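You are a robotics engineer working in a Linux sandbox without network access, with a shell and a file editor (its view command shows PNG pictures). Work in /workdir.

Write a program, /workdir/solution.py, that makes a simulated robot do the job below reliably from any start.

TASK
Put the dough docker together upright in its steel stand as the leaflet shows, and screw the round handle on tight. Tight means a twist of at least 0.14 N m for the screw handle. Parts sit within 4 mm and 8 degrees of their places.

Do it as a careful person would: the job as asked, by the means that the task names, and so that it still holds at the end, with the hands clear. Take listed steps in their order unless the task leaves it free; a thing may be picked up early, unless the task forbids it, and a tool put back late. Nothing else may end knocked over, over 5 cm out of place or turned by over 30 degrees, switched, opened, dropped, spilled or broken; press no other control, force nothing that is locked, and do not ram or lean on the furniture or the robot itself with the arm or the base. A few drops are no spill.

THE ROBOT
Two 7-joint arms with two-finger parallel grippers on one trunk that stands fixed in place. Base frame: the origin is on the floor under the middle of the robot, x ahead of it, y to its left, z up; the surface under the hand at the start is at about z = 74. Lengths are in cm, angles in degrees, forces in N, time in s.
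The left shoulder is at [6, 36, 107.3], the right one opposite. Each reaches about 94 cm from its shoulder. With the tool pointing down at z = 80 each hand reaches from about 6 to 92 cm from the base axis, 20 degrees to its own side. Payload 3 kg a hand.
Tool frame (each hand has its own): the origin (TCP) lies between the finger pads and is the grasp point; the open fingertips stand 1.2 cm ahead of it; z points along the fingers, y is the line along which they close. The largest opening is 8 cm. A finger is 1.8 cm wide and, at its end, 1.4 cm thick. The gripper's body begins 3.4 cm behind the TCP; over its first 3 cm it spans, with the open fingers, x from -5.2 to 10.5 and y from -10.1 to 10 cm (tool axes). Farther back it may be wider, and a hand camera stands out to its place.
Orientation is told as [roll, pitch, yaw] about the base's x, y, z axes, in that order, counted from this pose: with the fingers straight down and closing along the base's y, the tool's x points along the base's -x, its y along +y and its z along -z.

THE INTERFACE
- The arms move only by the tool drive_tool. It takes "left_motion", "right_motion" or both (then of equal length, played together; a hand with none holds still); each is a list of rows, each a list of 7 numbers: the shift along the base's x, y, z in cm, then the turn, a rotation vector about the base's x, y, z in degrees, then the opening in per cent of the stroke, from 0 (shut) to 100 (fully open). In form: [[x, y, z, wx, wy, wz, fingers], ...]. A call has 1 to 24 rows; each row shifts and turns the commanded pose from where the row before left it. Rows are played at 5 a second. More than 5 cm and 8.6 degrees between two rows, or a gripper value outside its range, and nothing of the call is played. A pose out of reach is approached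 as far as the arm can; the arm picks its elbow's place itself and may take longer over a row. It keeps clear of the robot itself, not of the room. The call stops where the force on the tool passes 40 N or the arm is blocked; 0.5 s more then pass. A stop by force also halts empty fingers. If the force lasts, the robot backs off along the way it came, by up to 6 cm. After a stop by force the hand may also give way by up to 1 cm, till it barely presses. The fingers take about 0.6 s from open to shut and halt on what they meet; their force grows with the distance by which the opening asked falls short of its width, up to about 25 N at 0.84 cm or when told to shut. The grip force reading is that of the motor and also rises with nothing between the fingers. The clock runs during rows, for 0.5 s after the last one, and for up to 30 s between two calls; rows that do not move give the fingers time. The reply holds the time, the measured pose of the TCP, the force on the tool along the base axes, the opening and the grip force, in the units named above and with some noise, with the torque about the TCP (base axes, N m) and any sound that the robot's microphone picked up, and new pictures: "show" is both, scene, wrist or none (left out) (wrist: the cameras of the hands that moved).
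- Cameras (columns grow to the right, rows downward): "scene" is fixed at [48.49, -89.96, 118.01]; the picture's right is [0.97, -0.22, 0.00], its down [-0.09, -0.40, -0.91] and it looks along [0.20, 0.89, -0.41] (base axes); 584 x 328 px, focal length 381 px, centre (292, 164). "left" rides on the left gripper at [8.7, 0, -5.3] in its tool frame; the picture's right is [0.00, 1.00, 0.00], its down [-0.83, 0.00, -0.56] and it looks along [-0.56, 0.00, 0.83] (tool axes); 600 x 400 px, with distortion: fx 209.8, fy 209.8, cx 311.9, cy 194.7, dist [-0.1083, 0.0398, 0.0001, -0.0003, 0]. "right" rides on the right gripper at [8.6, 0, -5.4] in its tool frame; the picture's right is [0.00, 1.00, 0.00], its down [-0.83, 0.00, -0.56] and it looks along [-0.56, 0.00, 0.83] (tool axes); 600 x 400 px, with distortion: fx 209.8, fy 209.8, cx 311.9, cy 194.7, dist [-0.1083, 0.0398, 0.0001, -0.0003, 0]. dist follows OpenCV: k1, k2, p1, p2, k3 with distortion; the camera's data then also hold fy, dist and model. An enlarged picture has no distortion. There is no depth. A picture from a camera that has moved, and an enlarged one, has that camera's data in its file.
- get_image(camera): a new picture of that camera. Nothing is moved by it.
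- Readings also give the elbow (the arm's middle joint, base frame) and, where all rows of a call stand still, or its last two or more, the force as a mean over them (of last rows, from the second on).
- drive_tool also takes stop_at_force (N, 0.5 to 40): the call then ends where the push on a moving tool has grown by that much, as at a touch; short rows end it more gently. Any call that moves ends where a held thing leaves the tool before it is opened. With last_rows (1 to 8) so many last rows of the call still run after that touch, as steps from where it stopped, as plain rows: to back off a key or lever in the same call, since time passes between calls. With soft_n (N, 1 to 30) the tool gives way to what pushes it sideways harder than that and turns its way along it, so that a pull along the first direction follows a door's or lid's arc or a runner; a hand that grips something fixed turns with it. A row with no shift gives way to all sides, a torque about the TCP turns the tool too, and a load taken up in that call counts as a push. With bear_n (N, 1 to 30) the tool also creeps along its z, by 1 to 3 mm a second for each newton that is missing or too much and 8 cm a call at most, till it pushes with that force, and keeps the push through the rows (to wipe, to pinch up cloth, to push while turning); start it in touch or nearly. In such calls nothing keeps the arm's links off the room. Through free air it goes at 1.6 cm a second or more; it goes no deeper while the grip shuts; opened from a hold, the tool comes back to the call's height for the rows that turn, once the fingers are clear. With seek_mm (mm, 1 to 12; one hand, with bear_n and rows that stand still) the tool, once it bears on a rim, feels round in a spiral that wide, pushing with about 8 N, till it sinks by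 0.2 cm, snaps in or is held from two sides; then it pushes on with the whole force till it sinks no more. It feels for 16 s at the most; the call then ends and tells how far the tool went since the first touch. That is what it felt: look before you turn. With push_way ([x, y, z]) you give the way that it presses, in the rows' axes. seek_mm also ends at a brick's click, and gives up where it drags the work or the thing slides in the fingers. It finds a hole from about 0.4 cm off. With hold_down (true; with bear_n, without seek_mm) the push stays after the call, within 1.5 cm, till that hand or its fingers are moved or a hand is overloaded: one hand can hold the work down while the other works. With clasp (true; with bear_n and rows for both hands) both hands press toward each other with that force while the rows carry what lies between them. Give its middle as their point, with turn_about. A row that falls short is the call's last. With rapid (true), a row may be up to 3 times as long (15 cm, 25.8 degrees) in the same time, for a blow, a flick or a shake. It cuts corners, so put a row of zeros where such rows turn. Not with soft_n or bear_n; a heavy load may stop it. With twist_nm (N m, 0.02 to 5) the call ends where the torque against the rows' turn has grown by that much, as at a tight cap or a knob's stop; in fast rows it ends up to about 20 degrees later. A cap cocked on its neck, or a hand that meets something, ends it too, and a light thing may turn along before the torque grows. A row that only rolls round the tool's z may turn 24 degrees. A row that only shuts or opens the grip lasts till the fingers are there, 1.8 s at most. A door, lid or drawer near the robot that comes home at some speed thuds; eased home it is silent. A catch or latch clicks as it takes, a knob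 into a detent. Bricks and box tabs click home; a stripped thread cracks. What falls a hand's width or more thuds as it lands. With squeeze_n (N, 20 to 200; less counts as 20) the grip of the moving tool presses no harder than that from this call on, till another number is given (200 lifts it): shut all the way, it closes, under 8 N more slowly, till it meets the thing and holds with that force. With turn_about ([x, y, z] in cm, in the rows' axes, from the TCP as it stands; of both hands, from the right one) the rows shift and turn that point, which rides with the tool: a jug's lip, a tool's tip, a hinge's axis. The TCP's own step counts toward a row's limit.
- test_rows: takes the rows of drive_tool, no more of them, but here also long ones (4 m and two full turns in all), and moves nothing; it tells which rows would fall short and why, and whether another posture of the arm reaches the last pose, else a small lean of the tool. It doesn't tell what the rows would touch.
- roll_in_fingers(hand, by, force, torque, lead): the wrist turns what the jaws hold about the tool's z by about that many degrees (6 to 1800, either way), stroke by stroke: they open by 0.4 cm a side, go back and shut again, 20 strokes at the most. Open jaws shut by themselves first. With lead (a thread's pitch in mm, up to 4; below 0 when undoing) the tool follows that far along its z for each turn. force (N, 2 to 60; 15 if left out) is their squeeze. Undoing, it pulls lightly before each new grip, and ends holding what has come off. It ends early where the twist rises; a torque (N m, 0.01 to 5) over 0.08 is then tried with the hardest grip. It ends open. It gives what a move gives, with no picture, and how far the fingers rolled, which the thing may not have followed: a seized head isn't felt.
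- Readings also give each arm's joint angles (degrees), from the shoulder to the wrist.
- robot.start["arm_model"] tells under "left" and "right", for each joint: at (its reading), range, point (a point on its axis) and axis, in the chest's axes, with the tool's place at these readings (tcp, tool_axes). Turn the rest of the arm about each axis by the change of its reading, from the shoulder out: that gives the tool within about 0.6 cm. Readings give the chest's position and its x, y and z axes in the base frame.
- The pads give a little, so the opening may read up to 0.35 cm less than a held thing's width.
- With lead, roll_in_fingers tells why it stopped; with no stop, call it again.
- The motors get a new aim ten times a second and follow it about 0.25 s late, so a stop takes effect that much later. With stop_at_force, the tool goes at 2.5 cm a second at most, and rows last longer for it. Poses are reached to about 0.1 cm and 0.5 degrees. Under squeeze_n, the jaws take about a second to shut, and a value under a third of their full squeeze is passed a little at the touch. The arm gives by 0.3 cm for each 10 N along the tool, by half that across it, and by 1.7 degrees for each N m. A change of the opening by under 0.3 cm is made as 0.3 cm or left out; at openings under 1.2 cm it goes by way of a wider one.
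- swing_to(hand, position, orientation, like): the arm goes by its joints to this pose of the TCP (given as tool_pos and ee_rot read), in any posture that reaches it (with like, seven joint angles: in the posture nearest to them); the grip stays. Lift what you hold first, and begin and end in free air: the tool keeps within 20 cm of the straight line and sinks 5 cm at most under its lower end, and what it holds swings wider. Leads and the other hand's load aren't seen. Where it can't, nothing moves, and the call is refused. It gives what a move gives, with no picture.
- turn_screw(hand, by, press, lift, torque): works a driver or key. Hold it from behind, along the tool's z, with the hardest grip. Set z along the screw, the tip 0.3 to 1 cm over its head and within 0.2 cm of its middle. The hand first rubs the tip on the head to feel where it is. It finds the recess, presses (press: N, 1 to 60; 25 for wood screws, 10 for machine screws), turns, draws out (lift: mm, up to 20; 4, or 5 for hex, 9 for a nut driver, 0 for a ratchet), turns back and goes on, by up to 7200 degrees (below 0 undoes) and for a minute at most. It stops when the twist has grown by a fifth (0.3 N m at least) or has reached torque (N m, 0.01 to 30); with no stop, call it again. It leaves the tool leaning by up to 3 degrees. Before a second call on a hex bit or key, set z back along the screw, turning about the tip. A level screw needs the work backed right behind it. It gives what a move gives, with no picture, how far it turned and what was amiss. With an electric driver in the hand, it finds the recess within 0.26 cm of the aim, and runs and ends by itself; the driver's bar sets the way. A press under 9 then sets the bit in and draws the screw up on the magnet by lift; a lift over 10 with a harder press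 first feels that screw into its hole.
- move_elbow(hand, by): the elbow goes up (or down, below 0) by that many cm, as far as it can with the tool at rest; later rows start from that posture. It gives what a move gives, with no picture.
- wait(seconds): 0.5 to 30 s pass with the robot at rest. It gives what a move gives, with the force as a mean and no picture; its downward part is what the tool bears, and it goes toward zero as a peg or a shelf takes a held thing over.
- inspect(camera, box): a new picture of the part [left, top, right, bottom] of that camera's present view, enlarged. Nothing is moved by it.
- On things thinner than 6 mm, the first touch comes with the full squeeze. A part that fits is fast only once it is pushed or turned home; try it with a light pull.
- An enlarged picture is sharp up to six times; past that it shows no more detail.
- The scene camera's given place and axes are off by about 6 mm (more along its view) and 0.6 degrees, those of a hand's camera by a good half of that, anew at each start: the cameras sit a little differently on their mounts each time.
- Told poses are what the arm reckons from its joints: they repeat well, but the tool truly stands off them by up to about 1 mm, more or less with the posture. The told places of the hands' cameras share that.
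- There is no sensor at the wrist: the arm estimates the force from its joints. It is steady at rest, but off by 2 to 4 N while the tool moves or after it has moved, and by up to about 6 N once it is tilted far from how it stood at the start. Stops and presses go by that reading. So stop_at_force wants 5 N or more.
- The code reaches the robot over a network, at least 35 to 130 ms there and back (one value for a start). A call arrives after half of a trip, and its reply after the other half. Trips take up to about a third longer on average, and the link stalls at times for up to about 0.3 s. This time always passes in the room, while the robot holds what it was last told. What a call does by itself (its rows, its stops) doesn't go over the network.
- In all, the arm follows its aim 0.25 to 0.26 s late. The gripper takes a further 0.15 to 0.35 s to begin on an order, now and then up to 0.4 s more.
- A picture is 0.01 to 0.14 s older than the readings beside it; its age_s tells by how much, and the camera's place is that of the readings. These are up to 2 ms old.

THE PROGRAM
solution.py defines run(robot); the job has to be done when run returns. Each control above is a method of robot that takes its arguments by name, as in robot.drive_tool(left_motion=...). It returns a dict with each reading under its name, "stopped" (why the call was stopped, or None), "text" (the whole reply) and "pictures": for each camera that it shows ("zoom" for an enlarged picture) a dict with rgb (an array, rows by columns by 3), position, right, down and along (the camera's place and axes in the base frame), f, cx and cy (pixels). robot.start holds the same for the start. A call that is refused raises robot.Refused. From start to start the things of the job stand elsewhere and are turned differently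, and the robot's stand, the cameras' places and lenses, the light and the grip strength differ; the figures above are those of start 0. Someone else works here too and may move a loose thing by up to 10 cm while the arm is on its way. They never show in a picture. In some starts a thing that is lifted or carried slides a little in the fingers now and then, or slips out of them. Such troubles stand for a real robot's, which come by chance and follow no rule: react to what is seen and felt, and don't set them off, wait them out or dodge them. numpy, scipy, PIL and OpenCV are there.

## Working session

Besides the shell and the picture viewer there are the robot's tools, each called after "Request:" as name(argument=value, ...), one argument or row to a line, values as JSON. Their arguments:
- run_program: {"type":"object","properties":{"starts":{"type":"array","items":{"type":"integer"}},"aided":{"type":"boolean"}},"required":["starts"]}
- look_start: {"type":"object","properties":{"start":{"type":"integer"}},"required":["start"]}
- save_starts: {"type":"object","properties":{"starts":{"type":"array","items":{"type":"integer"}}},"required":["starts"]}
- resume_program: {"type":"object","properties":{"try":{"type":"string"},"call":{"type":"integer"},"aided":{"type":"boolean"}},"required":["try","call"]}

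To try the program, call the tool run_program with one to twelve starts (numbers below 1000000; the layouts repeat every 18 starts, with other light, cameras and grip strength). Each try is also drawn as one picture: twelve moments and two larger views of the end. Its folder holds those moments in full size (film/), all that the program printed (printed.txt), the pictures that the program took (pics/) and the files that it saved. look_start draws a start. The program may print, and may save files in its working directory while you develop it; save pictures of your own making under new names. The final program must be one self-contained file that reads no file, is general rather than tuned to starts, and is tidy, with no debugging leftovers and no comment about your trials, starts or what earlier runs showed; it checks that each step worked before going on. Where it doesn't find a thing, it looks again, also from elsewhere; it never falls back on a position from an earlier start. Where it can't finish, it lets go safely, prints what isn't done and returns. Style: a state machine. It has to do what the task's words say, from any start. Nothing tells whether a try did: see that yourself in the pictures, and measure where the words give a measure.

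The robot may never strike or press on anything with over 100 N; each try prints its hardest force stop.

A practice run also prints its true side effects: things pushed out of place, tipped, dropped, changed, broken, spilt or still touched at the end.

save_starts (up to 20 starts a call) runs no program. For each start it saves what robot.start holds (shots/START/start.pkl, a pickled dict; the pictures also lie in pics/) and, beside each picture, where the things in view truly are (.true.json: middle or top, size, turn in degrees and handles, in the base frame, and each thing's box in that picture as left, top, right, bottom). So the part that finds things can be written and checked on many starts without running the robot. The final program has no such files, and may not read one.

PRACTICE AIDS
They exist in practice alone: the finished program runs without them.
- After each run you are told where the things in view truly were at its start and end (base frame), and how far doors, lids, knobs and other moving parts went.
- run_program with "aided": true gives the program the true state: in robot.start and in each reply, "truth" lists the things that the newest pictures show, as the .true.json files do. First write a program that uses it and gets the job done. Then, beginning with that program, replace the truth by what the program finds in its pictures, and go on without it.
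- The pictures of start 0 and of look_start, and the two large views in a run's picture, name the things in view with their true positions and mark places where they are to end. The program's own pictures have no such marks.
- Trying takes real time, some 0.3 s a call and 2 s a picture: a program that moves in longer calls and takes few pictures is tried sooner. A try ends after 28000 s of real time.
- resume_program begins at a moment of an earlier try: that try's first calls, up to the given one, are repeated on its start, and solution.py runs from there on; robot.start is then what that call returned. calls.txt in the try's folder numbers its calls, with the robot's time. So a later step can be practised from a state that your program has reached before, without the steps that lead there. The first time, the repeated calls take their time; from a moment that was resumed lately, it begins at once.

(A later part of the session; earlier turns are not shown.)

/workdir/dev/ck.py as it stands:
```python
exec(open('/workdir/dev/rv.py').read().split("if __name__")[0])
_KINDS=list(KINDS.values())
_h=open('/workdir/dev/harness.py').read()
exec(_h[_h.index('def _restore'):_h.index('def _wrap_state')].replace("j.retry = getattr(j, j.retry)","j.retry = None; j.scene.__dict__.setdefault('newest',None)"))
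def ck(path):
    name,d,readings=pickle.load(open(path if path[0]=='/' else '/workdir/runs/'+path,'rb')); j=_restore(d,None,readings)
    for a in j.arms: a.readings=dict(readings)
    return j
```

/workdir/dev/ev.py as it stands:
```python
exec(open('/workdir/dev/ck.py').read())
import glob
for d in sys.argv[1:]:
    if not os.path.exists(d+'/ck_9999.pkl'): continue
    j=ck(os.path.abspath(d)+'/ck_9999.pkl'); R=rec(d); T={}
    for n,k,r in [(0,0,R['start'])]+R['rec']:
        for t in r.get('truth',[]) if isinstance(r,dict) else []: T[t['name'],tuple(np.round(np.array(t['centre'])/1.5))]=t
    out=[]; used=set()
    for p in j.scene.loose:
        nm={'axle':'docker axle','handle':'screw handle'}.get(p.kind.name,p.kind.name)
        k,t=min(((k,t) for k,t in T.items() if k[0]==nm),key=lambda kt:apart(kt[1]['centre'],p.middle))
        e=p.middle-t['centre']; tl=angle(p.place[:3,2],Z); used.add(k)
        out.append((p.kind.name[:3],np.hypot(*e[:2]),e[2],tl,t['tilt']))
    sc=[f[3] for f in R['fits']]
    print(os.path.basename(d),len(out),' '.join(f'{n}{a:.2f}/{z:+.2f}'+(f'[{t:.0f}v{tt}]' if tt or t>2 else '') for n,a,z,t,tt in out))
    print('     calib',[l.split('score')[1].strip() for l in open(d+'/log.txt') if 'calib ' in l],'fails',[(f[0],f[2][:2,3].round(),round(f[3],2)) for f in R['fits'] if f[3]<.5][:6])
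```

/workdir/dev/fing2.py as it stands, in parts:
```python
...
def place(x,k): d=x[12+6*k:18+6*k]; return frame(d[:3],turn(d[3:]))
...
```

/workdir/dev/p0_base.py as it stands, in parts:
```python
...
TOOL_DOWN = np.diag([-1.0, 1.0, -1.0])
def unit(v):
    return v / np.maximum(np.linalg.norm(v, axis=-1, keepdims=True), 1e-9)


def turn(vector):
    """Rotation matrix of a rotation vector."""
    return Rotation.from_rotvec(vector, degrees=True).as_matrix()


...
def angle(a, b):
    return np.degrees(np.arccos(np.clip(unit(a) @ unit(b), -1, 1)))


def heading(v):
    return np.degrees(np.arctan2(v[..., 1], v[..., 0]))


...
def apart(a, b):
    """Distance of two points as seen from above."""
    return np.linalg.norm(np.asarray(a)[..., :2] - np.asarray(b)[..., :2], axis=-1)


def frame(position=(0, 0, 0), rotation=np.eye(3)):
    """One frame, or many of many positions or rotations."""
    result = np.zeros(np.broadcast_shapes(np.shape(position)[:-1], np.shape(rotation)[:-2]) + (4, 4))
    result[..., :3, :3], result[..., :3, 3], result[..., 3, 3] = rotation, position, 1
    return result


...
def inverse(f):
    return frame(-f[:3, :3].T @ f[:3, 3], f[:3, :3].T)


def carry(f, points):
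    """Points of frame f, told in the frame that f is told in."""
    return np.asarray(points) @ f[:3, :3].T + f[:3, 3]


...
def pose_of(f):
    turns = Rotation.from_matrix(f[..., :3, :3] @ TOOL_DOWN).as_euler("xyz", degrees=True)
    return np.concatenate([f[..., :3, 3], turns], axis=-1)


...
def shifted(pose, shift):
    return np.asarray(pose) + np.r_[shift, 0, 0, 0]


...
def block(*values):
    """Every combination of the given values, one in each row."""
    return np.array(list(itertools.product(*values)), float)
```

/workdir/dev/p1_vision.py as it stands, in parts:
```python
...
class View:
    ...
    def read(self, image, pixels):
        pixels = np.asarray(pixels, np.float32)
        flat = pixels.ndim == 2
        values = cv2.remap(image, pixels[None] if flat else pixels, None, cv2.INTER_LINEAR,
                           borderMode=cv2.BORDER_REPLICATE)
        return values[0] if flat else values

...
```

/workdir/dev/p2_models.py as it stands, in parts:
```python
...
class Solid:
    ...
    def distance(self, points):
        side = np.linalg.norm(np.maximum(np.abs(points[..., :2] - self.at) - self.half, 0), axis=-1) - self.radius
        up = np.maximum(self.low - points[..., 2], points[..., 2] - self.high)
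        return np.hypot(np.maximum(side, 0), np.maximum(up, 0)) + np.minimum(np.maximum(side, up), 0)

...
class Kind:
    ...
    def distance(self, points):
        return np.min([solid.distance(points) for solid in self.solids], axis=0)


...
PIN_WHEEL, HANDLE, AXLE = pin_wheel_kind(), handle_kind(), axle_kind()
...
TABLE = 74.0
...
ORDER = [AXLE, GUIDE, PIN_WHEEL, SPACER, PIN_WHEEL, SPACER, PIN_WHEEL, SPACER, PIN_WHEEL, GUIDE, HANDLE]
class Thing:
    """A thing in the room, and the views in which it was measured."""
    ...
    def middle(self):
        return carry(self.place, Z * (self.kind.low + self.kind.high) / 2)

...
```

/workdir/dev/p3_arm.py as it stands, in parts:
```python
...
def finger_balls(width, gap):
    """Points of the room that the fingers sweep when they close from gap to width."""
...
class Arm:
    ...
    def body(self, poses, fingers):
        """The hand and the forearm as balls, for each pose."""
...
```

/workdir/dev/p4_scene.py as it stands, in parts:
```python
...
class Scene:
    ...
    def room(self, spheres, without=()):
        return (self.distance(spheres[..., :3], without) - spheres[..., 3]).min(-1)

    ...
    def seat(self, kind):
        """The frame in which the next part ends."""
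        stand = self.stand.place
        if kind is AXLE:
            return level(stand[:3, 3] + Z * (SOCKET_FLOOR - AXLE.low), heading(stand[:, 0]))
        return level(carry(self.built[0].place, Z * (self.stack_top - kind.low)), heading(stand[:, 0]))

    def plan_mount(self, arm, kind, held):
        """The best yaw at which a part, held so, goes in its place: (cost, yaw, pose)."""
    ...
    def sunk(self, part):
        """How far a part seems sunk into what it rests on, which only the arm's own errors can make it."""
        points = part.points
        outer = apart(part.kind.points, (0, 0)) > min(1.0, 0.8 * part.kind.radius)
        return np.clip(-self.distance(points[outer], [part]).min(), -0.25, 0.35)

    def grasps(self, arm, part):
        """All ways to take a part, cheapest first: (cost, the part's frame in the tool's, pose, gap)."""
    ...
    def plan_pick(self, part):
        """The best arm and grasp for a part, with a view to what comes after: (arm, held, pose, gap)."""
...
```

Request:
run_program(
  starts=[25,27,28,29,30,31,32,33,34,35],
  aided=true,
)

```text
start 25: the program ran to its end; ended at 83 s after 76 calls; force stops 0; side effects: none; picture: runs/014_start25/film.png
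truly, at the start (base frame, cm): docker axle middle [75.5, -22.0, 85.0], turned -90.0 degrees; guide wheel middle [80.1, -37.6, 75.5], turned 84.0 degrees; pin wheel middle [60.6, 13.0, 75.9], turned -94.0 degrees; spacer middle [61.1, -26.8, 75.7], turned -106.0 degrees; pin wheel middle [58.8, 31.7, 75.4], turned -86.0 degrees; spacer middle [55.9, -29.0, 75.0], turned 159.0 degrees; pin wheel middle [77.9, 9.3, 75.4], turned -34.0 degrees; spacer middle [79.6, -20.8, 75.7], turned 176.0 degrees; pin wheel middle [74.2, 27.4, 75.9], turned -19.0 degrees; guide wheel middle [61.8, -34.4, 75.7], turned 8.0 degrees; screw handle middle [67.6, -29.1, 76.4], turned -70.0 degrees; pin wheel board middle [68.5, 20.5, 75.0], turned -90.0 degrees; axle board middle [68.5, -27.5, 76.1], turned -90.0 degrees; docker stand middle [69.5, -3.5, 76.6], turned -90.0 degrees
truly, at the end (base frame, cm): docker axle middle [75.5, -22.0, 85.0], turned -90.0 degrees; guide wheel middle [80.1, -37.6, 75.5], turned 84.0 degrees; pin wheel middle [60.6, 13.0, 75.9], turned -94.0 degrees; spacer middle [61.1, -26.8, 75.7], turned -106.0 degrees; pin wheel middle [58.8, 31.7, 75.4], turned -86.0 degrees; spacer middle [55.9, -29.0, 75.0], turned 159.0 degrees; pin wheel middle [77.9, 9.3, 75.4], turned -34.0 degrees; spacer middle [79.6, -20.8, 75.7], turned 176.0 degrees; pin wheel middle [74.2, 27.4, 75.9], turned -19.0 degrees; guide wheel middle [61.8, -34.4, 75.7], turned 8.0 degrees; screw handle middle [67.6, -29.1, 76.4], turned -70.0 degrees; docker stand middle [69.5, -3.5, 76.6], turned -90.0 degrees; docker leaflet middle [95.2, -4.9, 87.3], turned -91.0 degrees; axle board middle [68.5, -27.5, 76.1], turned -90.0 degrees; pin wheel board middle [68.5, 20.5, 75.0], turned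 -90.0 degrees

start 27: the program ran to its end; ended at 87 s after 80 calls; force stops 0; side effects: none; picture: runs/014_start27/film.png
truly, at the start (base frame, cm): docker axle middle [75.1, -22.6, 85.0], turned -91.0 degrees; guide wheel middle [57.6, -24.7, 75.7], turned -110.0 degrees; pin wheel middle [60.2, 14.3, 75.9], turned -67.0 degrees; spacer middle [64.0, -28.0, 75.7], turned -24.0 degrees; pin wheel middle [63.9, 28.0, 75.9], turned -69.0 degrees; spacer middle [70.7, -35.8, 75.7], turned -108.0 degrees; pin wheel middle [72.3, 10.3, 75.1], turned -100.0 degrees; spacer middle [75.4, -16.9, 74.5], turned -148.0 degrees; pin wheel middle [79.8, 31.7, 75.1], turned -89.0 degrees; guide wheel middle [61.0, -36.3, 75.7], turned 149.0 degrees; screw handle middle [78.1, -31.3, 76.4], turned -107.0 degrees; pin wheel board middle [69.1, 21.4, 75.0], turned -81.0 degrees; axle board middle [68.0, -28.0, 76.1], turned -91.0 degrees; docker stand middle [69.5, -3.5, 76.6], turned -90.0 degrees
truly, at the end (base frame, cm): docker axle middle [75.1, -22.6, 85.0], turned -91.0 degrees; guide wheel middle [57.6, -24.7, 75.7], turned -110.0 degrees; pin wheel middle [60.2, 14.3, 75.9], turned -67.0 degrees; spacer middle [64.0, -28.0, 75.7], turned -24.0 degrees; pin wheel middle [63.9, 28.0, 75.9], turned -69.0 degrees; spacer middle [70.7, -35.8, 75.7], turned -108.0 degrees; pin wheel middle [72.3, 10.3, 75.1], turned -100.0 degrees; spacer middle [75.4, -16.9, 74.5], turned -148.0 degrees; pin wheel middle [79.8, 31.7, 75.1], turned -89.0 degrees; guide wheel middle [61.0, -36.3, 75.7], turned 149.0 degrees; screw handle middle [78.1, -31.3, 76.4], turned -107.0 degrees; axle board middle [68.0, -28.0, 76.1], turned -91.0 degrees; docker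 stand middle [69.5, -3.5, 76.6], turned -90.0 degrees; docker leaflet middle [95.0, -1.8, 87.3], turned -92.0 degrees; pin wheel board middle [69.1, 21.4, 75.0], turned -81.0 degrees

start 28: the program ran to its end; ended at 91 s after 84 calls; force stops 0; side effects: none; picture: runs/014_start28/film.png
truly, at the start (base frame, cm): docker axle middle [70.5, -27.0, 85.0], turned -90.0 degrees; guide wheel middle [54.6, -22.8, 75.7], turned -108.0 degrees; pin wheel middle [58.3, 6.3, 75.9], turned 11.0 degrees; spacer middle [55.5, -30.2, 75.7], turned -121.0 degrees; pin wheel middle [55.0, 27.0, 75.1], turned -32.0 degrees; spacer middle [75.8, -39.4, 75.1], turned -145.0 degrees; pin wheel middle [69.0, 7.2, 75.9], turned 154.0 degrees; spacer middle [74.9, -32.6, 75.7], turned 10.0 degrees; pin wheel middle [68.5, 22.6, 75.9], turned -128.0 degrees; guide wheel middle [43.0, -40.2, 74.5], turned 147.0 degrees; screw handle middle [63.1, -40.7, 76.4], turned 53.0 degrees; pin wheel board middle [63.5, 15.5, 75.0], turned -90.0 degrees; axle board middle [63.5, -32.5, 76.1], turned -90.0 degrees; docker stand middle [64.5, -8.5, 76.6], turned -90.0 degrees
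truly, at the end (base frame, cm): docker axle middle [70.5, -27.0, 85.0], turned -90.0 degrees; guide wheel middle [54.6, -22.8, 75.7], turned -108.0 degrees; pin wheel middle [58.3, 6.3, 75.9], turned 11.0 degrees; spacer middle [55.5, -30.2, 75.7], turned -121.0 degrees; pin wheel middle [55.0, 27.0, 75.1], turned -32.0 degrees; spacer middle [75.8, -39.4, 75.1], turned -145.0 degrees; pin wheel middle [69.0, 7.2, 75.9], turned 154.0 degrees; spacer middle [74.9, -32.6, 75.7], turned 10.0 degrees; pin wheel middle [68.5, 22.6, 75.9], turned -128.0 degrees; guide wheel middle [43.0, -40.2, 74.5], turned 147.0 degrees; screw handle middle [63.1, -40.7, 76.4], turned 53.0 degrees; axle board middle [63.5, -32.5, 76.1], turned -90.0 degrees; docker stand middle [64.5, -8.5, 76.6], turned -90.0 degrees; pin wheel board middle [63.5, 15.5, 75.0], turned -90.0 degrees; sprinkles middle [43.5, 69.5, 77.3], turned 0.0 degrees

start 29: the program ran to its end; ended at 86 s after 76 calls; force stops 0; side effects: none; picture: runs/014_start29/film.png
truly, at the start (base frame, cm): docker axle middle [75.5, -22.0, 85.0], turned -90.0 degrees; guide wheel middle [78.2, -34.7, 75.7], turned -43.0 degrees; pin wheel middle [71.2, 30.1, 75.9], turned 141.0 degrees; spacer middle [83.3, -20.9, 74.5], turned -115.0 degrees; pin wheel middle [51.2, 19.4, 74.7], turned 156.0 degrees; spacer middle [75.2, -27.1, 75.7], turned 13.0 degrees; pin wheel middle [71.3, 10.0, 75.5], turned 39.0 degrees; spacer middle [70.6, -18.1, 75.7], turned 16.0 degrees; pin wheel middle [80.3, 28.8, 75.5], turned 9.0 degrees; guide wheel middle [56.6, -34.8, 75.6], turned 17.0 degrees; screw handle middle [70.1, -46.3, 75.2], turned -87.0 degrees; pin wheel board middle [69.4, 20.9, 75.0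], turned -85.0 degrees
truly, at the end (base frame, cm): docker axle middle [75.5, -22.0, 85.0], turned -90.0 degrees; guide wheel middle [78.2, -34.7, 75.7], turned -43.0 degrees; pin wheel middle [71.2, 30.1, 75.9], turned 141.0 degrees; spacer middle [83.3, -20.9, 74.5], turned -115.0 degrees; pin wheel middle [51.2, 19.4, 74.7], turned 156.0 degrees; spacer middle [75.2, -27.1, 75.7], turned 13.0 degrees; pin wheel middle [71.3, 10.0, 75.5], turned 39.0 degrees; spacer middle [70.6, -18.1, 75.7], turned 16.0 degrees; pin wheel middle [80.3, 28.8, 75.5], turned 9.0 degrees; guide wheel middle [56.6, -34.8, 75.6], turned 17.0 degrees; screw handle middle [70.1, -46.3, 75.2], turned -87.0 degrees; pin wheel board middle [69.4, 20.9, 75.0], turned -85.0 degrees

start 30: the program ran to its end; ended at 86 s after 76 calls; force stops 0; side effects: none; picture: runs/014_start30/film.png
truly, at the start (base frame, cm): docker axle middle [78.8, -6.6, 85.0], turned -85.0 degrees; guide wheel middle [84.8, -21.8, 75.5], turned -27.0 degrees; pin wheel middle [62.3, 27.0, 75.9], turned -123.0 degrees; spacer middle [85.0, -9.1, 75.0], turned -94.0 degrees; pin wheel middle [64.6, 41.9, 75.9], turned 75.0 degrees; spacer middle [78.9, 1.1, 74.5], turned 125.0 degrees; pin wheel middle [82.6, 34.4, 75.9], turned -119.0 degrees; spacer middle [73.6, -22.5, 75.7], turned 19.0 degrees; pin wheel middle [80.9, 43.6, 75.9], turned 138.0 degrees; guide wheel middle [61.2, -22.9, 75.5], turned 82.0 degrees; screw handle middle [72.4, -9.1, 76.4], turned 58.0 degrees; axle board middle [72.3, -12.7, 76.1], turned -85.0 degrees; pin wheel board middle [72.8, 35.1, 75.0], turned -91.0 degrees; docker stand middle [74.5, 11.5, 76.6], turned -90.0 degrees
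truly, at the end (base frame, cm): docker axle middle [78.8, -6.6, 85.0], turned -85.0 degrees; guide wheel middle [84.8, -21.8, 75.5], turned -27.0 degrees; pin wheel middle [62.3, 27.0, 75.9], turned -123.0 degrees; spacer middle [85.0, -9.1, 75.0], turned -94.0 degrees; pin wheel middle [64.6, 41.9, 75.9], turned 75.0 degrees; spacer middle [78.9, 1.1, 74.5], turned 125.0 degrees; pin wheel middle [82.6, 34.4, 75.9], turned -119.0 degrees; spacer middle [73.6, -22.5, 75.7], turned 19.0 degrees; pin wheel middle [80.9, 43.6, 75.9], turned 138.0 degrees; guide wheel middle [61.2, -22.9, 75.5], turned 82.0 degrees; screw handle middle [72.4, -9.1, 76.4], turned 58.0 degrees; docker stand middle [74.5, 11.5, 76.6], turned -90.0 degrees; axle board middle [72.3, -12.7, 76.1], turned -85.0 degrees; pin wheel board middle [72.8, 35.1, 75.0], turned -91.0 degrees; docker leaflet middle [100.4, 11.8, 87.3], turned -91.0 degrees

start 31: the program ran to its end; ended at 96 s after 92 calls; force stops 0; side effects: none; picture: runs/014_start31/film.png
truly, at the start (base frame, cm): docker axle middle [70.5, -17.0, 85.0], turned -90.0 degrees; guide wheel middle [57.3, -19.2, 75.7], turned 25.0 degrees; pin wheel middle [55.7, 18.2, 75.9], turned 98.0 degrees; spacer middle [63.6, -31.9, 75.7], turned 35.0 degrees; pin wheel middle [48.5, 35.4, 74.7], turned -145.0 degrees; spacer middle [64.8, -20.1, 75.7], turned 179.0 degrees; pin wheel middle [72.2, 27.0, 75.9], turned 8.0 degrees; spacer middle [71.6, -33.7, 75.0], turned 179.0 degrees; pin wheel middle [68.1, 36.6, 75.4], turned -158.0 degrees; guide wheel middle [51.3, -34.7, 75.1], turned 121.0 degrees; screw handle middle [66.4, -15.7, 76.4], turned -31.0 degrees; pin wheel board middle [62.1, 25.7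, 75.0], turned -91.0 degrees; axle board middle [63.5, -22.5, 76.1], turned -90.0 degrees; docker stand middle [64.5, 1.5, 76.6], turned -90.0 degrees; docker leaflet middle [90.0, 1.5, 87.3], turned -90.0 degrees
truly, at the end (base frame, cm): docker axle middle [70.5, -17.0, 85.0], turned -90.0 degrees; guide wheel middle [57.3, -19.2, 75.7], turned 25.0 degrees; pin wheel middle [55.7, 18.2, 75.9], turned 98.0 degrees; spacer middle [63.6, -31.9, 75.7], turned 35.0 degrees; pin wheel middle [48.5, 35.4, 74.7], turned -145.0 degrees; spacer middle [64.8, -20.1, 75.7], turned 179.0 degrees; pin wheel middle [72.2, 27.0, 75.9], turned 8.0 degrees; spacer middle [71.6, -33.7, 75.0], turned 179.0 degrees; pin wheel middle [68.1, 36.6, 75.4], turned -158.0 degrees; guide wheel middle [51.3, -34.7, 75.1], turned 121.0 degrees; screw handle middle [66.4, -15.7, 76.4], turned -31.0 degrees; docker stand middle [64.5, 1.5, 76.6], turned -90.0 degrees; docker leaflet middle [90.0, 1.5, 87.3], turned -90.0 degrees; pin wheel board middle [62.1, 25.7, 75.0], turned -91.0 degrees; axle board middle [63.5, -22.5, 76.1], turned -90.0 degrees

start 32: the program ran to its end; ended at 81 s after 76 calls; force stops 0; side effects: none; picture: runs/014_start32/film.png
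truly, at the start (base frame, cm): docker axle middle [73.8, -21.0, 85.0], turned -85.0 degrees; guide wheel middle [58.8, -17.2, 75.5], turned 175.0 degrees; pin wheel middle [59.8, 16.0, 75.9], turned -178.0 degrees; spacer middle [77.7, -35.2, 75.7], turned 47.0 degrees; pin wheel middle [52.8, 24.7, 74.7], turned 121.0 degrees; spacer middle [78.6, -27.1, 75.7], turned 139.0 degrees; pin wheel middle [70.2, 12.6, 75.9], turned 149.0 degrees; spacer middle [67.7, -33.6, 75.7], turned -134.0 degrees; pin wheel middle [75.8, 31.3, 75.5], turned 32.0 degrees; guide wheel middle [60.2, -36.3, 75.7], turned -106.0 degrees; screw handle middle [71.0, -26.6, 76.4], turned 91.0 degrees; docker stand middle [69.5, -3.5, 76.6], turned -90.0 degrees; axle board middle [67.3, -27.1, 76.1], turned -85.0 degrees; pin wheel board middle [68.5, 20.5, 75.0], turned -90.0 degrees; docker leaflet middle [95.0, -3.5, 87.3], turned -90.0 degrees
truly, at the end (base frame, cm): docker axle middle [73.8, -21.0, 85.0], turned -85.0 degrees; guide wheel middle [58.8, -17.2, 75.5], turned 175.0 degrees; pin wheel middle [59.8, 16.0, 75.9], turned -178.0 degrees; spacer middle [77.7, -35.2, 75.7], turned 47.0 degrees; pin wheel middle [52.8, 24.7, 74.7], turned 121.0 degrees; spacer middle [78.6, -27.1, 75.7], turned 139.0 degrees; pin wheel middle [70.2, 12.6, 75.9], turned 149.0 degrees; spacer middle [67.7, -33.6, 75.7], turned -134.0 degrees; pin wheel middle [75.8, 31.3, 75.5], turned 32.0 degrees; guide wheel middle [60.2, -36.3, 75.7], turned -106.0 degrees; screw handle middle [71.0, -26.6, 76.4], turned 91.0 degrees; axle board middle [67.3, -27.1, 76.1], turned -85.0 degrees; pin wheel board middle [68.5, 20.5, 75.0], turned -90.0 degrees

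start 33: the program ran to its end; ended at 102 s after 92 calls; force stops 0; side effects: none; picture: runs/014_start33/film.png
truly, at the start (base frame, cm): docker axle middle [70.5, -22.0, 85.0], turned -90.0 degrees; guide wheel middle [51.6, -19.1, 75.6], turned 50.0 degrees; pin wheel middle [59.6, 11.0, 75.9], turned -128.0 degrees; spacer middle [69.1, -34.9, 75.7], turned 78.0 degrees; pin wheel middle [48.3, 24.5, 74.7], turned 17.0 degrees; spacer middle [73.2, -39.0, 75.0], turned -3.0 degrees; pin wheel middle [73.6, 9.8, 75.6], turned -158.0 degrees; spacer middle [67.9, -26.5, 75.7], turned -101.0 degrees; pin wheel middle [71.0, 24.0, 75.9], turned -123.0 degrees; guide wheel middle [52.5, -33.7, 75.7], turned 45.0 degrees; screw handle middle [68.5, -12.0, 75.2], turned -91.0 degrees; axle board middle [63.5, -27.5, 76.1], turned -90.0 degrees; pin wheel board middle [63.5, 20.5, 75.0], turned -90.0 degrees; docker stand middle [64.5, -3.5, 76.6], turned -90.0 degrees; docker leaflet middle [89.9, -5.4, 87.3], turned -87.0 degrees
truly, at the end (base frame, cm): docker axle middle [70.5, -22.0, 85.0], turned -90.0 degrees; guide wheel middle [51.6, -19.1, 75.6], turned 50.0 degrees; pin wheel middle [59.6, 11.0, 75.9], turned -128.0 degrees; spacer middle [69.1, -34.9, 75.7], turned 78.0 degrees; pin wheel middle [48.3, 24.5, 74.7], turned 17.0 degrees; spacer middle [73.2, -39.0, 75.0], turned -3.0 degrees; pin wheel middle [73.6, 9.8, 75.6], turned -158.0 degrees; spacer middle [67.9, -26.5, 75.7], turned -101.0 degrees; pin wheel middle [71.0, 24.0, 75.9], turned -123.0 degrees; guide wheel middle [52.5, -33.7, 75.7], turned 45.0 degrees; screw handle middle [68.5, -12.0, 75.2], turned -91.0 degrees; docker stand middle [64.5, -3.5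, 76.6], turned -90.0 degrees; pin wheel board middle [63.5, 20.5, 75.0], turned -90.0 degrees; axle board middle [63.5, -27.5, 76.1], turned -90.0 degrees; docker leaflet middle [89.9, -5.4, 87.3], turned -87.0 degrees

start 34: the program ran to its end; ended at 94 s after 84 calls; force stops 0; side effects: none; picture: runs/014_start34/film.png
truly, at the start (base frame, cm): docker axle middle [70.5, -27.0, 85.0], turned -90.0 degrees; guide wheel middle [51.2, -30.9, 75.4], turned -125.0 degrees; pin wheel middle [57.0, 12.5, 75.9], turned -93.0 degrees; spacer middle [76.2, -22.8, 75.0], turned 96.0 degrees; pin wheel middle [49.4, 23.9, 74.7], turned 81.0 degrees; spacer middle [60.6, -43.3, 75.1], turned 9.0 degrees; pin wheel middle [73.2, 16.4, 75.9], turned 91.0 degrees; spacer middle [65.2, -40.7, 75.7], turned -79.0 degrees; pin wheel middle [67.5, 23.7, 75.9], turned 83.0 degrees; guide wheel middle [51.4, -42.5, 75.5], turned 175.0 degrees; screw handle middle [72.8, -33.0, 76.4], turned -101.0 degrees; pin wheel board middle [64.8, 15.1, 75.0], turned -90.0 degrees; docker stand middle [64.5, -8.5, 76.6], turned -90.0 degrees; axle board middle [63.5, -32.5, 76.1], turned -90.0 degrees
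truly, at the end (base frame, cm): docker axle middle [70.5, -27.0, 85.0], turned -90.0 degrees; guide wheel middle [51.2, -30.9, 75.4], turned -125.0 degrees; pin wheel middle [57.0, 12.5, 75.9], turned -93.0 degrees; spacer middle [76.2, -22.8, 75.0], turned 96.0 degrees; pin wheel middle [49.4, 23.9, 74.7], turned 81.0 degrees; spacer middle [60.6, -43.3, 75.1], turned 9.0 degrees; pin wheel middle [73.2, 16.4, 75.9], turned 91.0 degrees; spacer middle [65.2, -40.7, 75.7], turned -79.0 degrees; pin wheel middle [67.5, 23.7, 75.9], turned 83.0 degrees; guide wheel middle [51.4, -42.5, 75.5], turned 175.0 degrees; screw handle middle [72.8, -33.0, 76.4], turned -101.0 degrees; axle board middle [63.5, -32.5, 76.1], turned -90.0 degrees; pin wheel board middle [64.8, 15.1, 75.0], turned -90.0 degrees; sprinkles middle [43.5, 69.5, 77.3], turned 0.0 degrees

start 35: the program ran to its end; ended at 90 s after 84 calls; force stops 0; side effects: none; picture: runs/014_start35/film.png
truly, at the start (base frame, cm): docker axle middle [70.2, -11.6, 85.0], turned -90.0 degrees; guide wheel middle [52.2, -11.9, 75.7], turned -94.0 degrees; pin wheel middle [52.7, 27.7, 75.1], turned -105.0 degrees; spacer middle [64.7, -28.3, 74.5], turned 179.0 degrees; pin wheel middle [55.5, 35.7, 75.9], turned 106.0 degrees; spacer middle [71.5, -26.9, 75.7], turned 89.0 degrees; pin wheel middle [71.9, 23.9, 75.9], turned -155.0 degrees; spacer middle [66.7, -24.1, 75.7], turned 86.0 degrees; pin wheel middle [66.0, 38.5, 75.9], turned 102.0 degrees; guide wheel middle [58.7, -31.9, 74.5], turned -174.0 degrees; screw handle middle [73.9, -20.8, 76.4], turned -7.0 degrees; axle board middle [63.1, -17.1, 76.1], turned -90.0 degrees; pin wheel board middle [64.7, 32.2, 75.0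], turned -90.0 degrees; docker stand middle [64.5, 6.5, 76.6], turned -90.0 degrees; docker leaflet middle [90.8, 5.9, 87.3], turned -89.0 degrees
truly, at the end (base frame, cm): docker axle middle [70.2, -11.6, 85.0], turned -90.0 degrees; guide wheel middle [52.2, -11.9, 75.7], turned -94.0 degrees; pin wheel middle [52.7, 27.7, 75.1], turned -105.0 degrees; spacer middle [64.7, -28.3, 74.5], turned 179.0 degrees; pin wheel middle [55.5, 35.7, 75.9], turned 106.0 degrees; spacer middle [71.5, -26.9, 75.7], turned 89.0 degrees; pin wheel middle [71.9, 23.9, 75.9], turned -155.0 degrees; spacer middle [66.7, -24.1, 75.7], turned 86.0 degrees; pin wheel middle [66.0, 38.5, 75.9], turned 102.0 degrees; guide wheel middle [58.7, -31.9, 74.5], turned -174.0 degrees; screw handle middle [73.9, -20.8, 76.4], turned -7.0 degrees; docker stand middle [64.5, 6.5, 76.6], turned -90.0 degrees; axle board middle [63.1, -17.1, 76.1], turned -90.0 degrees; docker leaflet middle [90.8, 5.9, 87.3], turned -89.0 degrees; pin wheel board middle [64.7, 32.2, 75.0], turned -90.0 degrees
```

```bash
cd /workdir; python3 dev/ev.py runs/014_* | grep -v calib; cat > dev/t9.py <<'E'
exec(open('/workdir/dev/ck.py').read())
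import glob
LAY={}
for d in sorted(glob.glob('/workdir/runs/01[34]_*')):
    if os.path.exists(d+'/ck_9999.pkl'): LAY[int(d.split('start')[1])%18]=d
def full(s,n=10):
    s.built=[]
    for k in ORDER[:n]: s.built.append(Thing(k,s.seat(k)))
def desc(s,p):
    r=s.plan_pick(p)
    return 'NONE' if not r else f'{r[0].side[0]}{angle(-Z,r[1][:3,2]):.0f}'+('' if np.isfinite(s.plan_mount(r[0],p.kind,r[1])[0]) else '*')+('n' if r[3]<p.kind.width+1 else '')
if __name__=='__main__':
  for L in ([int(a) for a in sys.argv[1:]] or sorted(LAY)):
    j=ck(LAY[L]+'/ck_9999.pkl'); s=j.scene; out=[]; t=time.time()
    for kind in ORDER:
        for p in [p for p in s.loose if p.kind is kind]:
            d=desc(s,p); out.append(kind.name[:3]+':'+d+(str(p.middle[:2].round()) if d=='NONE' else ''))
            if d!='NONE': break
        s.loose.remove(p); s.built.append(Thing(kind,s.seat(kind)))
    print(L,' '.join(out),f'{time.time()-t:.0f}s',flush=True)
E
python3 dev/t9.py
```

```text
014_start25 11 axl0.12/+0.04 gui0.15/-0.07 gui0.18/+0.06[24v24] spa0.15/+0.04 spa0.20/-0.16 spa0.15/+0.02[38v37] pin0.19/+0.23 pin0.05/+0.19 pin0.04/+0.09[26v27] pin0.18/+0.07[27v27] han0.13/+0.01[90v90]
014_start27 11 axl0.13/+0.12 gui0.17/+0.05 gui0.16/+0.10 spa0.12/+0.17 spa0.08/+0.10 spa0.20/+0.02[2v0] pin0.17/+0.23 pin0.18/+0.22 pin0.17/+0.18[19v20] pin0.14/+0.17[18v19] han0.19/+0.06[91v90]
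014_start28 11 axl0.11/+0.03 gui0.20/-0.01 gui0.12/+0.01 spa0.18/-0.05 spa0.14/+0.05 spa0.21/-0.08[49v49] pin0.07/+0.25 pin0.14/+0.23 pin0.17/+0.19 pin0.05/+0.16[19v20] han0.23/+0.06[90v91]
014_start29 11 axl0.14/-0.03 gui0.19/-0.05[27v27] gui0.21/-0.09 spa0.17/-0.04 spa0.18/+0.03 spa0.28/-0.33[2v180] pin0.12/+0.16 pin0.11/+0.10 pin0.07/+0.09[28v29] pin0.06/+0.12[29v29] han0.16/-0.10[90v90]
014_start30 11 axl0.06/+0.03 gui0.03/+0.04[25v25] gui0.08/-0.02[24v24] spa0.06/-0.07 spa0.33/-0.26[89v90] spa0.15/-0.27[1v180] pin0.14/+0.13 pin0.13/+0.16 pin0.18/+0.17 pin0.14/+0.12 han0.04/+0.04[90v90]
014_start31 11 axl0.22/+0.02 gui0.30/-0.03 gui0.32/+0.07[15v14] spa0.27/-0.06 spa0.27/+0.05 spa0.35/-0.22[90v90] pin0.10/+0.16 pin0.07/+0.20 pin0.16/+0.19 pin0.08/+0.20[27v28] han0.23/+0.10[90v90]
014_start32 11 axl0.09/+0.00 gui0.18/-0.02 gui0.24/+0.04[24v24] spa0.20/+0.08 spa0.23/-0.03 spa0.27/-0.17 pin0.06/+0.21 pin0.10/+0.21 pin0.13/+0.11 pin0.08/+0.24[31v31] han0.16/+0.06[91v90]
014_start33 11 axl0.10/-0.08 gui0.19/+0.05 gui0.16/-0.01[27v26] spa0.16/+0.06 spa0.18/+0.01 spa0.35/-0.42[90v90] pin0.05/+0.17 pin0.07/+0.16 pin0.18/+0.09 pin0.06/+0.08[31v32] han0.08/+0.07[91v90]
014_start34 11 axl0.06/+0.02 gui0.08/+0.07[22v21] gui0.11/-0.01[23v23] spa0.07/+0.07 spa0.22/-0.20[89v90] spa0.21/-0.23[50v50] pin0.15/+0.18 pin0.13/+0.19 pin0.03/+0.18 pin0.09/+0.23 han0.22/-0.10[90v91]
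014_start35 11 axl0.07/-0.00 gui0.15/-0.01 gui0.20/+0.04 spa0.17/+0.11 spa0.20/-0.00 spa0.26/-0.05[3v0] pin0.31/+0.33 pin0.36/+0.23 pin0.08/+0.34[21v20] pin0.06/+0.34 han0.25/+0.01[91v90]
0 axl:r0 gui:r40 pin:l10 spa:r0 pin:l10 spa:r0 pin:l10 spa:r0 pin:l20 gui:r10 han:l70*n 4s
1 axl:r0 gui:r10 pin:l0 spa:r80* pin:r0 spa:r30 pin:l0 spa:r0 pin:l20 gui:r10 han:r90* 5s
2 axl:r0 gui:r40 pin:l0 spa:r0 pin:l0 spa:r0 pin:l10 spa:r60* pin:l0 gui:r0 han:NONE[ 72. -21.] 4s
3 axl:r0 gui:r10 pin:l10 spa:r10 pin:r0 spa:r10 pin:l10 spa:r0 pin:l30 gui:r0 han:r70*n 5s
4 axl:r0 gui:r0 pin:l0 spa:r0 pin:l0 spa:r0 pin:r0 spa:r10 pin:l20 gui:r20 han:r80* 4s
5 axl:r0 gui:r10 pin:l0 spa:r0 pin:l0 spa:r0 pin:r0 spa:r0 pin:r0 gui:r40 han:r70* 5s
6 axl:r0 gui:r10 pin:l0 spa:r0 pin:l0 spa:r0n pin:l0 spa:NONE[ 81. -25.] pin:l0 gui:r0 han:r90* 4s
7 axl:r0 gui:r0 pin:r0 spa:r0 pin:l0 spa:r0 pin:l30 spa:r40 pin:l0 gui:r30 han:r70* 4s
8 axl:r0 gui:r10 pin:l0 spa:r0 pin:r0 spa:r0 pin:l10 spa:r10 pin:l0 gui:r30 han:r60* 4s
9 axl:r0 gui:r10 pin:l0 spa:r0 pin:r0 spa:r0 pin:l10 spa:r10 pin:l20 gui:r0 han:NONE[ 78. -31.] 3s
10 axl:r0 gui:r10 pin:l0 spa:r0 pin:l0 spa:r10 pin:r0 spa:NONE[ 76. -40.] pin:l0 gui:r20 han:r60* 4s
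11 axl:r0 gui:r40 pin:l0 spa:r0 pin:r0 spa:r0 pin:l10 spa:NONE[ 83. -21.] pin:l30 gui:r0 han:r70* 4s
12 axl:r20 gui:r40 pin:l0 spa:r20 pin:l0 spa:NONE[85. -9.] spa:NONE[79.  1.] pin:l0 spa:NONE[85. -9.] pin:l0 gui:r30 han:r70*n 5s
13 axl:r0 gui:l0 pin:l20 spa:r0 pin:l0 spa:r0 pin:r0 spa:r60* pin:l0 gui:r10 han:NONE[ 67. -16.] 4s
14 axl:r0 gui:r10 pin:l0 spa:r0 pin:r0 spa:r0 pin:l20 spa:r0 pin:l0 gui:r0 han:r90* 5s
15 axl:r0 gui:r10 pin:l0 spa:r0 pin:r0 spa:r0 pin:l20 spa:r70* pin:l30 gui:l20 han:NONE[ 69. -12.] 4s
16 axl:r0 gui:r40 pin:l0 spa:r0 pin:l0 spa:r80* pin:l20 spa:r20 pin:r0 gui:r40 han:r70*n 4s
17 axl:r0 gui:l0 pin:l0 spa:r0 pin:l0 spa:r0 pin:l30 spa:r30 pin:l10 gui:r10 han:r70* 4s
```

```bash
cd /workdir && cat > dev/t10.py <<'E'
exec(open('/workdir/dev/t9.py').read().split('\nif __name__')[0])
CASES=[(2,'han',72,-21),(6,'spa',81,-25),(9,'han',78,-31),(10,'spa',76,-40),(11,'spa',83,-21),(12,'spa',85,-9),(12,'spa',79,1),(13,'han',67,-16),(15,'han',69,-12)]
def ballname(b,nf):
    b-=nf
    return 'finger' if b<0 else 'palm' if b<33 else 'box' if b<41 else 'cam' if b<44 else 'flange' if b<46 else 'knob' if b<48 else 'wrist'
def setup(L,x,y):
    j=ck(LAY[L]+'/ck_9999.pkl'); s=j.scene; part=min(s.loose,key=lambda p:apart(p.middle,(x,y)))
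    keep=[p for p in s.loose if p is part or (part.kind is not HANDLE and p.kind is HANDLE)]
    s.loose=keep; full(s,10 if part.kind is HANDLE else 7); return j,s,part
if __name__=='__main__':
  for L,_,x,y in CASES:
    j,s,part=setup(L,x,y); kind,place=part.kind, frame(Z*s.sunk(part))@part.place
    b=s.boards[0].place
    print('L',L,kind.name,place[:3,3],'axis',place[:3,2],'sunk',round(s.sunk(part),2),'in board',carry(inverse(b),place[:3,3]),'grasps',[len(s.grasps(a,part)) for a in s.arms])
    for arm in s.arms:
        azimuth, tilt, grip, lift = block(np.arange(0,360,7.5), range(-140, 141, 5), kind.grips if kind is not HANDLE else (-2.5,-1.9,-1,0,1,1.9,2.5), (.3,.7,.85,1,1.12)).T
        if place[2,2]<.99: azimuth += heading(place[2, :3])
        axes = place[:3, :3] @ turn(np.outer(azimuth, Z)) @ turn(np.outer(tilt, Y)) @ TOOL_DOWN
        upward = unit(Z - axes[:, 2, 1:2] * axes[..., 1])
        tools = frame(carry(place, np.outer(grip, Z)) + lift[:, None] * upward, axes)
        lean, roll = np.degrees(np.arccos(np.clip(-axes[:, 2, 2], -1, 1))), np.degrees(np.arcsin(np.abs(axes[:, 2, 1])))
        on_pad = lift * np.abs((upward * axes[..., 0]).sum(1)) < 0.57
        keep = np.flatnonzero(on_pad & (lean < 58) & (roll < 34))
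        options = pose_of(tools[keep]) + np.multiply.outer([-360, 0, 360], [0, 0, 0, 0, 0, 1])[:, None]
        strain = np.maximum(*[arm.strain(shifted(options, Z * up).reshape(-1, 6)) for up in (0, 5)]).reshape(3, -1)
        ok=np.isfinite(strain.min(0)); poses=options[strain.argmin(0),np.arange(len(keep))][ok]
        if not ok.any(): continue
        fb=finger_balls(kind.width,kind.width+.8); body=arm.body(poses,fb)
        D={'table':body[...,2]-TABLE-body[...,3]}
        for k,t in enumerate(s.fixtures+s.loose):
            if t is not part: D[f'{k}{t.kind.name}']=t.distance(body[...,:3])-body[...,3]
        names=list(D); A=np.array([D[n] for n in names]); room=A.min((0,2))
        for i in np.argsort(-room)[:3]:
            a,b=np.unravel_index(A[:,i].argmin(),A[:,i].shape); k=keep[ok][i]
            print('  ',arm.side,poses[i].round(1),f'grip {grip[k]} lift {lift[k]} room {room[i]:.2f}',names[a],ballname(b,len(fb)),'fingers',A[:,i,:len(fb)].min().round(2),'rest',A[:,i,len(fb):].min().round(2))
E
python3 dev/t10.py
```

```text
L 2 handle [ 72.441 -21.379  76.43 ] axis [-0.888 -0.46  -0.008] sunk 0.09 in board [8.88  0.693 2.441] grasps [0, 0]
   right [ 74.8 -20.5  77.5  16.5 -24.5  20.5] grip -2.5 lift 1.12 room 0.30 2axle board finger fingers 0.3 rest 0.79
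   right [ 74.8 -20.5  77.5  16.  -19.7  22. ] grip -2.5 lift 1.12 room 0.26 2axle board finger fingers 0.26 rest 1.73
   right [ 74.8 -20.5  77.4  16.  -19.7  22. ] grip -2.5 lift 1.0 room 0.24 2axle board finger fingers 0.24 rest 1.62
L 6 spacer [ 80.594 -25.303  74.517] axis [0.013 0.009 1.   ] sunk 0.09 in board [12.535  2.62   0.525] grasps [0, 0]
   right [ 80.6 -25.3  75.6  -0.6 -14.3  -1.9] grip 0.0 lift 1.12 room 0.07 2axle board finger fingers 0.07 rest 0.48
   right [ 80.6 -25.3  75.5  -0.6 -14.3  -1.9] grip 0.0 lift 1.0 room 0.07 2axle board finger fingers 0.07 rest 0.44
   right [ 80.6 -25.3  75.6  -0.5  -4.3  -2. ] grip 0.0 lift 1.12 room 0.06 2axle board finger fingers 0.06 rest 0.92
L 9 handle [ 78.269 -31.378  76.453] axis [-0.29  -0.957 -0.015] sunk -0.0 in board [10.159 -3.035  2.462] grasps [0, 0]
   right [ 79.  -29.   77.6  -0.   -0.9  73.1] grip -2.5 lift 1.12 room 1.20 2axle board finger fingers 1.2 rest 2.84
   right [ 79.  -29.   77.6  -0.   -5.9  73.1] grip -2.5 lift 1.12 room 1.13 2axle board finger fingers 1.13 rest 3.03
   right [  79.   -29.    77.6    0.     5.9 -106.9] grip -2.5 lift 1.12 room 1.13 2axle board finger fingers 1.13 rest 3.03
L 10 spacer [ 75.977 -39.517  75.157] axis [0.752 0.04  0.658] sunk 0.14 in board [12.354 -6.859  1.17 ] grasps [0, 0]
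   right [ 76.1 -39.8  76.2  16.8   1.6  18.8] grip 0.0 lift 1.12 room 0.22 table finger fingers 0.22 rest 2.5
   right [ 76.  -39.4  76.3   5.8  11.3 179.2] grip 0.0 lift 1.12 room 0.17 2axle board finger fingers 0.17 rest 1.19
   right [ 76.  -39.4  76.3  -5.8 -11.3  -0.8] grip 0.0 lift 1.12 room 0.17 2axle board finger fingers 0.17 rest 1.19
L 11 spacer [ 83.472 -20.673  74.524] axis [-0.031 -0.012  0.999] sunk 0.35 in board [14.774  6.774  0.533] grasps [0, 0]
   right [ 83.5 -20.7  75.4  -0.6 -16.8  38.8] grip 0.0 lift 0.85 room -0.10 1leaflet finger fingers -0.1 rest 0.12
   right [ 83.5 -20.7  75.6  -0.6 -16.8  38.8] grip 0.0 lift 1.12 room -0.10 1leaflet finger fingers -0.1 rest 0.26
   right [ 83.5 -20.7  75.5  -0.6 -16.8  38.8] grip 0.0 lift 1.0 room -0.10 1leaflet finger fingers -0.1 rest 0.2
L 12 spacer [85.311 -8.985 75.085] axis [ 0.997 -0.077  0.024] sunk 0.35 in board [13.122  2.753  1.096] grasps [0, 0]
   right [ 85.3  -9.4  76.1 -22.9  10.6 171.7] grip 0.0 lift 1.12 room -0.24 table finger fingers -0.24 rest -0.02
   right [ 85.3  -9.4  76.1  22.9 -10.6  -8.3] grip 0.0 lift 1.12 room -0.27 12handle cam fingers -0.24 rest -0.27
   right [ 85.3  -9.4  76.1 -23.4  15.2 169.7] grip 0.0 lift 1.12 room -0.33 2axle board box fingers -0.29 rest -0.33
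L 12 spacer [79.046  1.113 74.519] axis [-0.013  0.011  1.   ] sunk 0.29 in board [ 7.748 13.352  0.528] grasps [0, 0]
   left [  79.     1.1   75.6    1.1   30.2 -139.6] grip 0.0 lift 1.12 room -0.35 2axle board palm fingers 0.1 rest -0.35
   left [  79.     1.1   75.5    1.1   30.2 -139.6] grip 0.0 lift 1.0 room -0.47 2axle board palm fingers -0.02 rest -0.47
   left [  79.     1.1   75.6    1.1   30.3 -147.1] grip 0.0 lift 1.12 room -0.48 4axle wrist fingers 0.1 rest -0.48
   right [ 79.    1.1  75.2   0.2  21.  152.4] grip 0.0 lift 0.7 room -0.24 10pin wheel knob fingers -0.23 rest -0.24
   right [ 79.    1.1  75.6  -1.  -15.2  40.1] grip 0.0 lift 1.12 room -0.26 12handle cam fingers 0.2 rest -0.26
   right [ 79.    1.1  75.4   0.2  21.  152.4] grip 0.0 lift 0.85 room -0.26 10pin wheel knob fingers -0.08 rest -0.26
L 13 handle [ 66.602 -15.583  76.422] axis [ 0.526  0.851 -0.002] sunk -0.07 in board [2.665 7.073 2.433] grasps [0, 0]
   left [  65.2  -17.6   77.5    7.6    9.8 -120.4] grip -2.5 lift 1.12 room 0.19 2axle board finger fingers 0.19 rest 2.46
   left [  65.2  -17.6   77.5    7.8   14.7 -119.7] grip -2.5 lift 1.12 room 0.18 2axle board finger fingers 0.18 rest 3.17
   left [  65.2  -17.6   77.5    7.5    4.8 -121.1] grip -2.5 lift 1.12 room 0.09 2axle board finger fingers 0.09 rest 0.76
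   right [  65.4  -17.8   77.5   -8.    19.7 -124.4] grip -2.5 lift 1.12 room 0.52 2axle board finger fingers 0.52 rest 2.11
   right [ 65.4 -17.8  77.5   8.  -19.7  55.6] grip -2.5 lift 1.12 room 0.52 2axle board finger fingers 0.52 rest 2.11
   right [ 65.4 -17.8  77.5   7.8 -14.7  56.3] grip -2.5 lift 1.12 room 0.49 2axle board finger fingers 0.49 rest 2.17
L 15 handle [ 68.582 -11.995  75.252] axis [-1.     0.029 -0.011] sunk -0.02 in board [ 4.809 15.568  1.256] grasps [0, 0]
   left [  69.6  -12.5   76.3  -24.7   23.6 -191.8] grip -1.0 lift 1.12 room -1.41 6pin wheel palm fingers -0.21 rest -1.41
   left [ 69.6 -12.5  76.3  24.7 -23.6 -11.8] grip -1.0 lift 1.12 room -1.41 6pin wheel palm fingers -0.21 rest -1.41
   left [ 70.5 -12.4  76.2  25.7 -28.1 -14.2] grip -1.9 lift 1.0 room -1.46 6pin wheel palm fingers -0.33 rest -1.46
   right [ 71.1 -12.1  76.4   0.   24.4  -1.7] grip -2.5 lift 1.12 room 0.45 0stand finger fingers 0.45 rest 0.73
   right [ 71.1 -12.1  76.3   0.   24.4  -1.7] grip -2.5 lift 1.0 room 0.45 0stand finger fingers 0.45 rest 0.62
   right [ 71.1 -12.1  76.1   0.   24.4  -1.7] grip -2.5 lift 0.85 room 0.45 0stand finger fingers 0.45 rest 0.48
```

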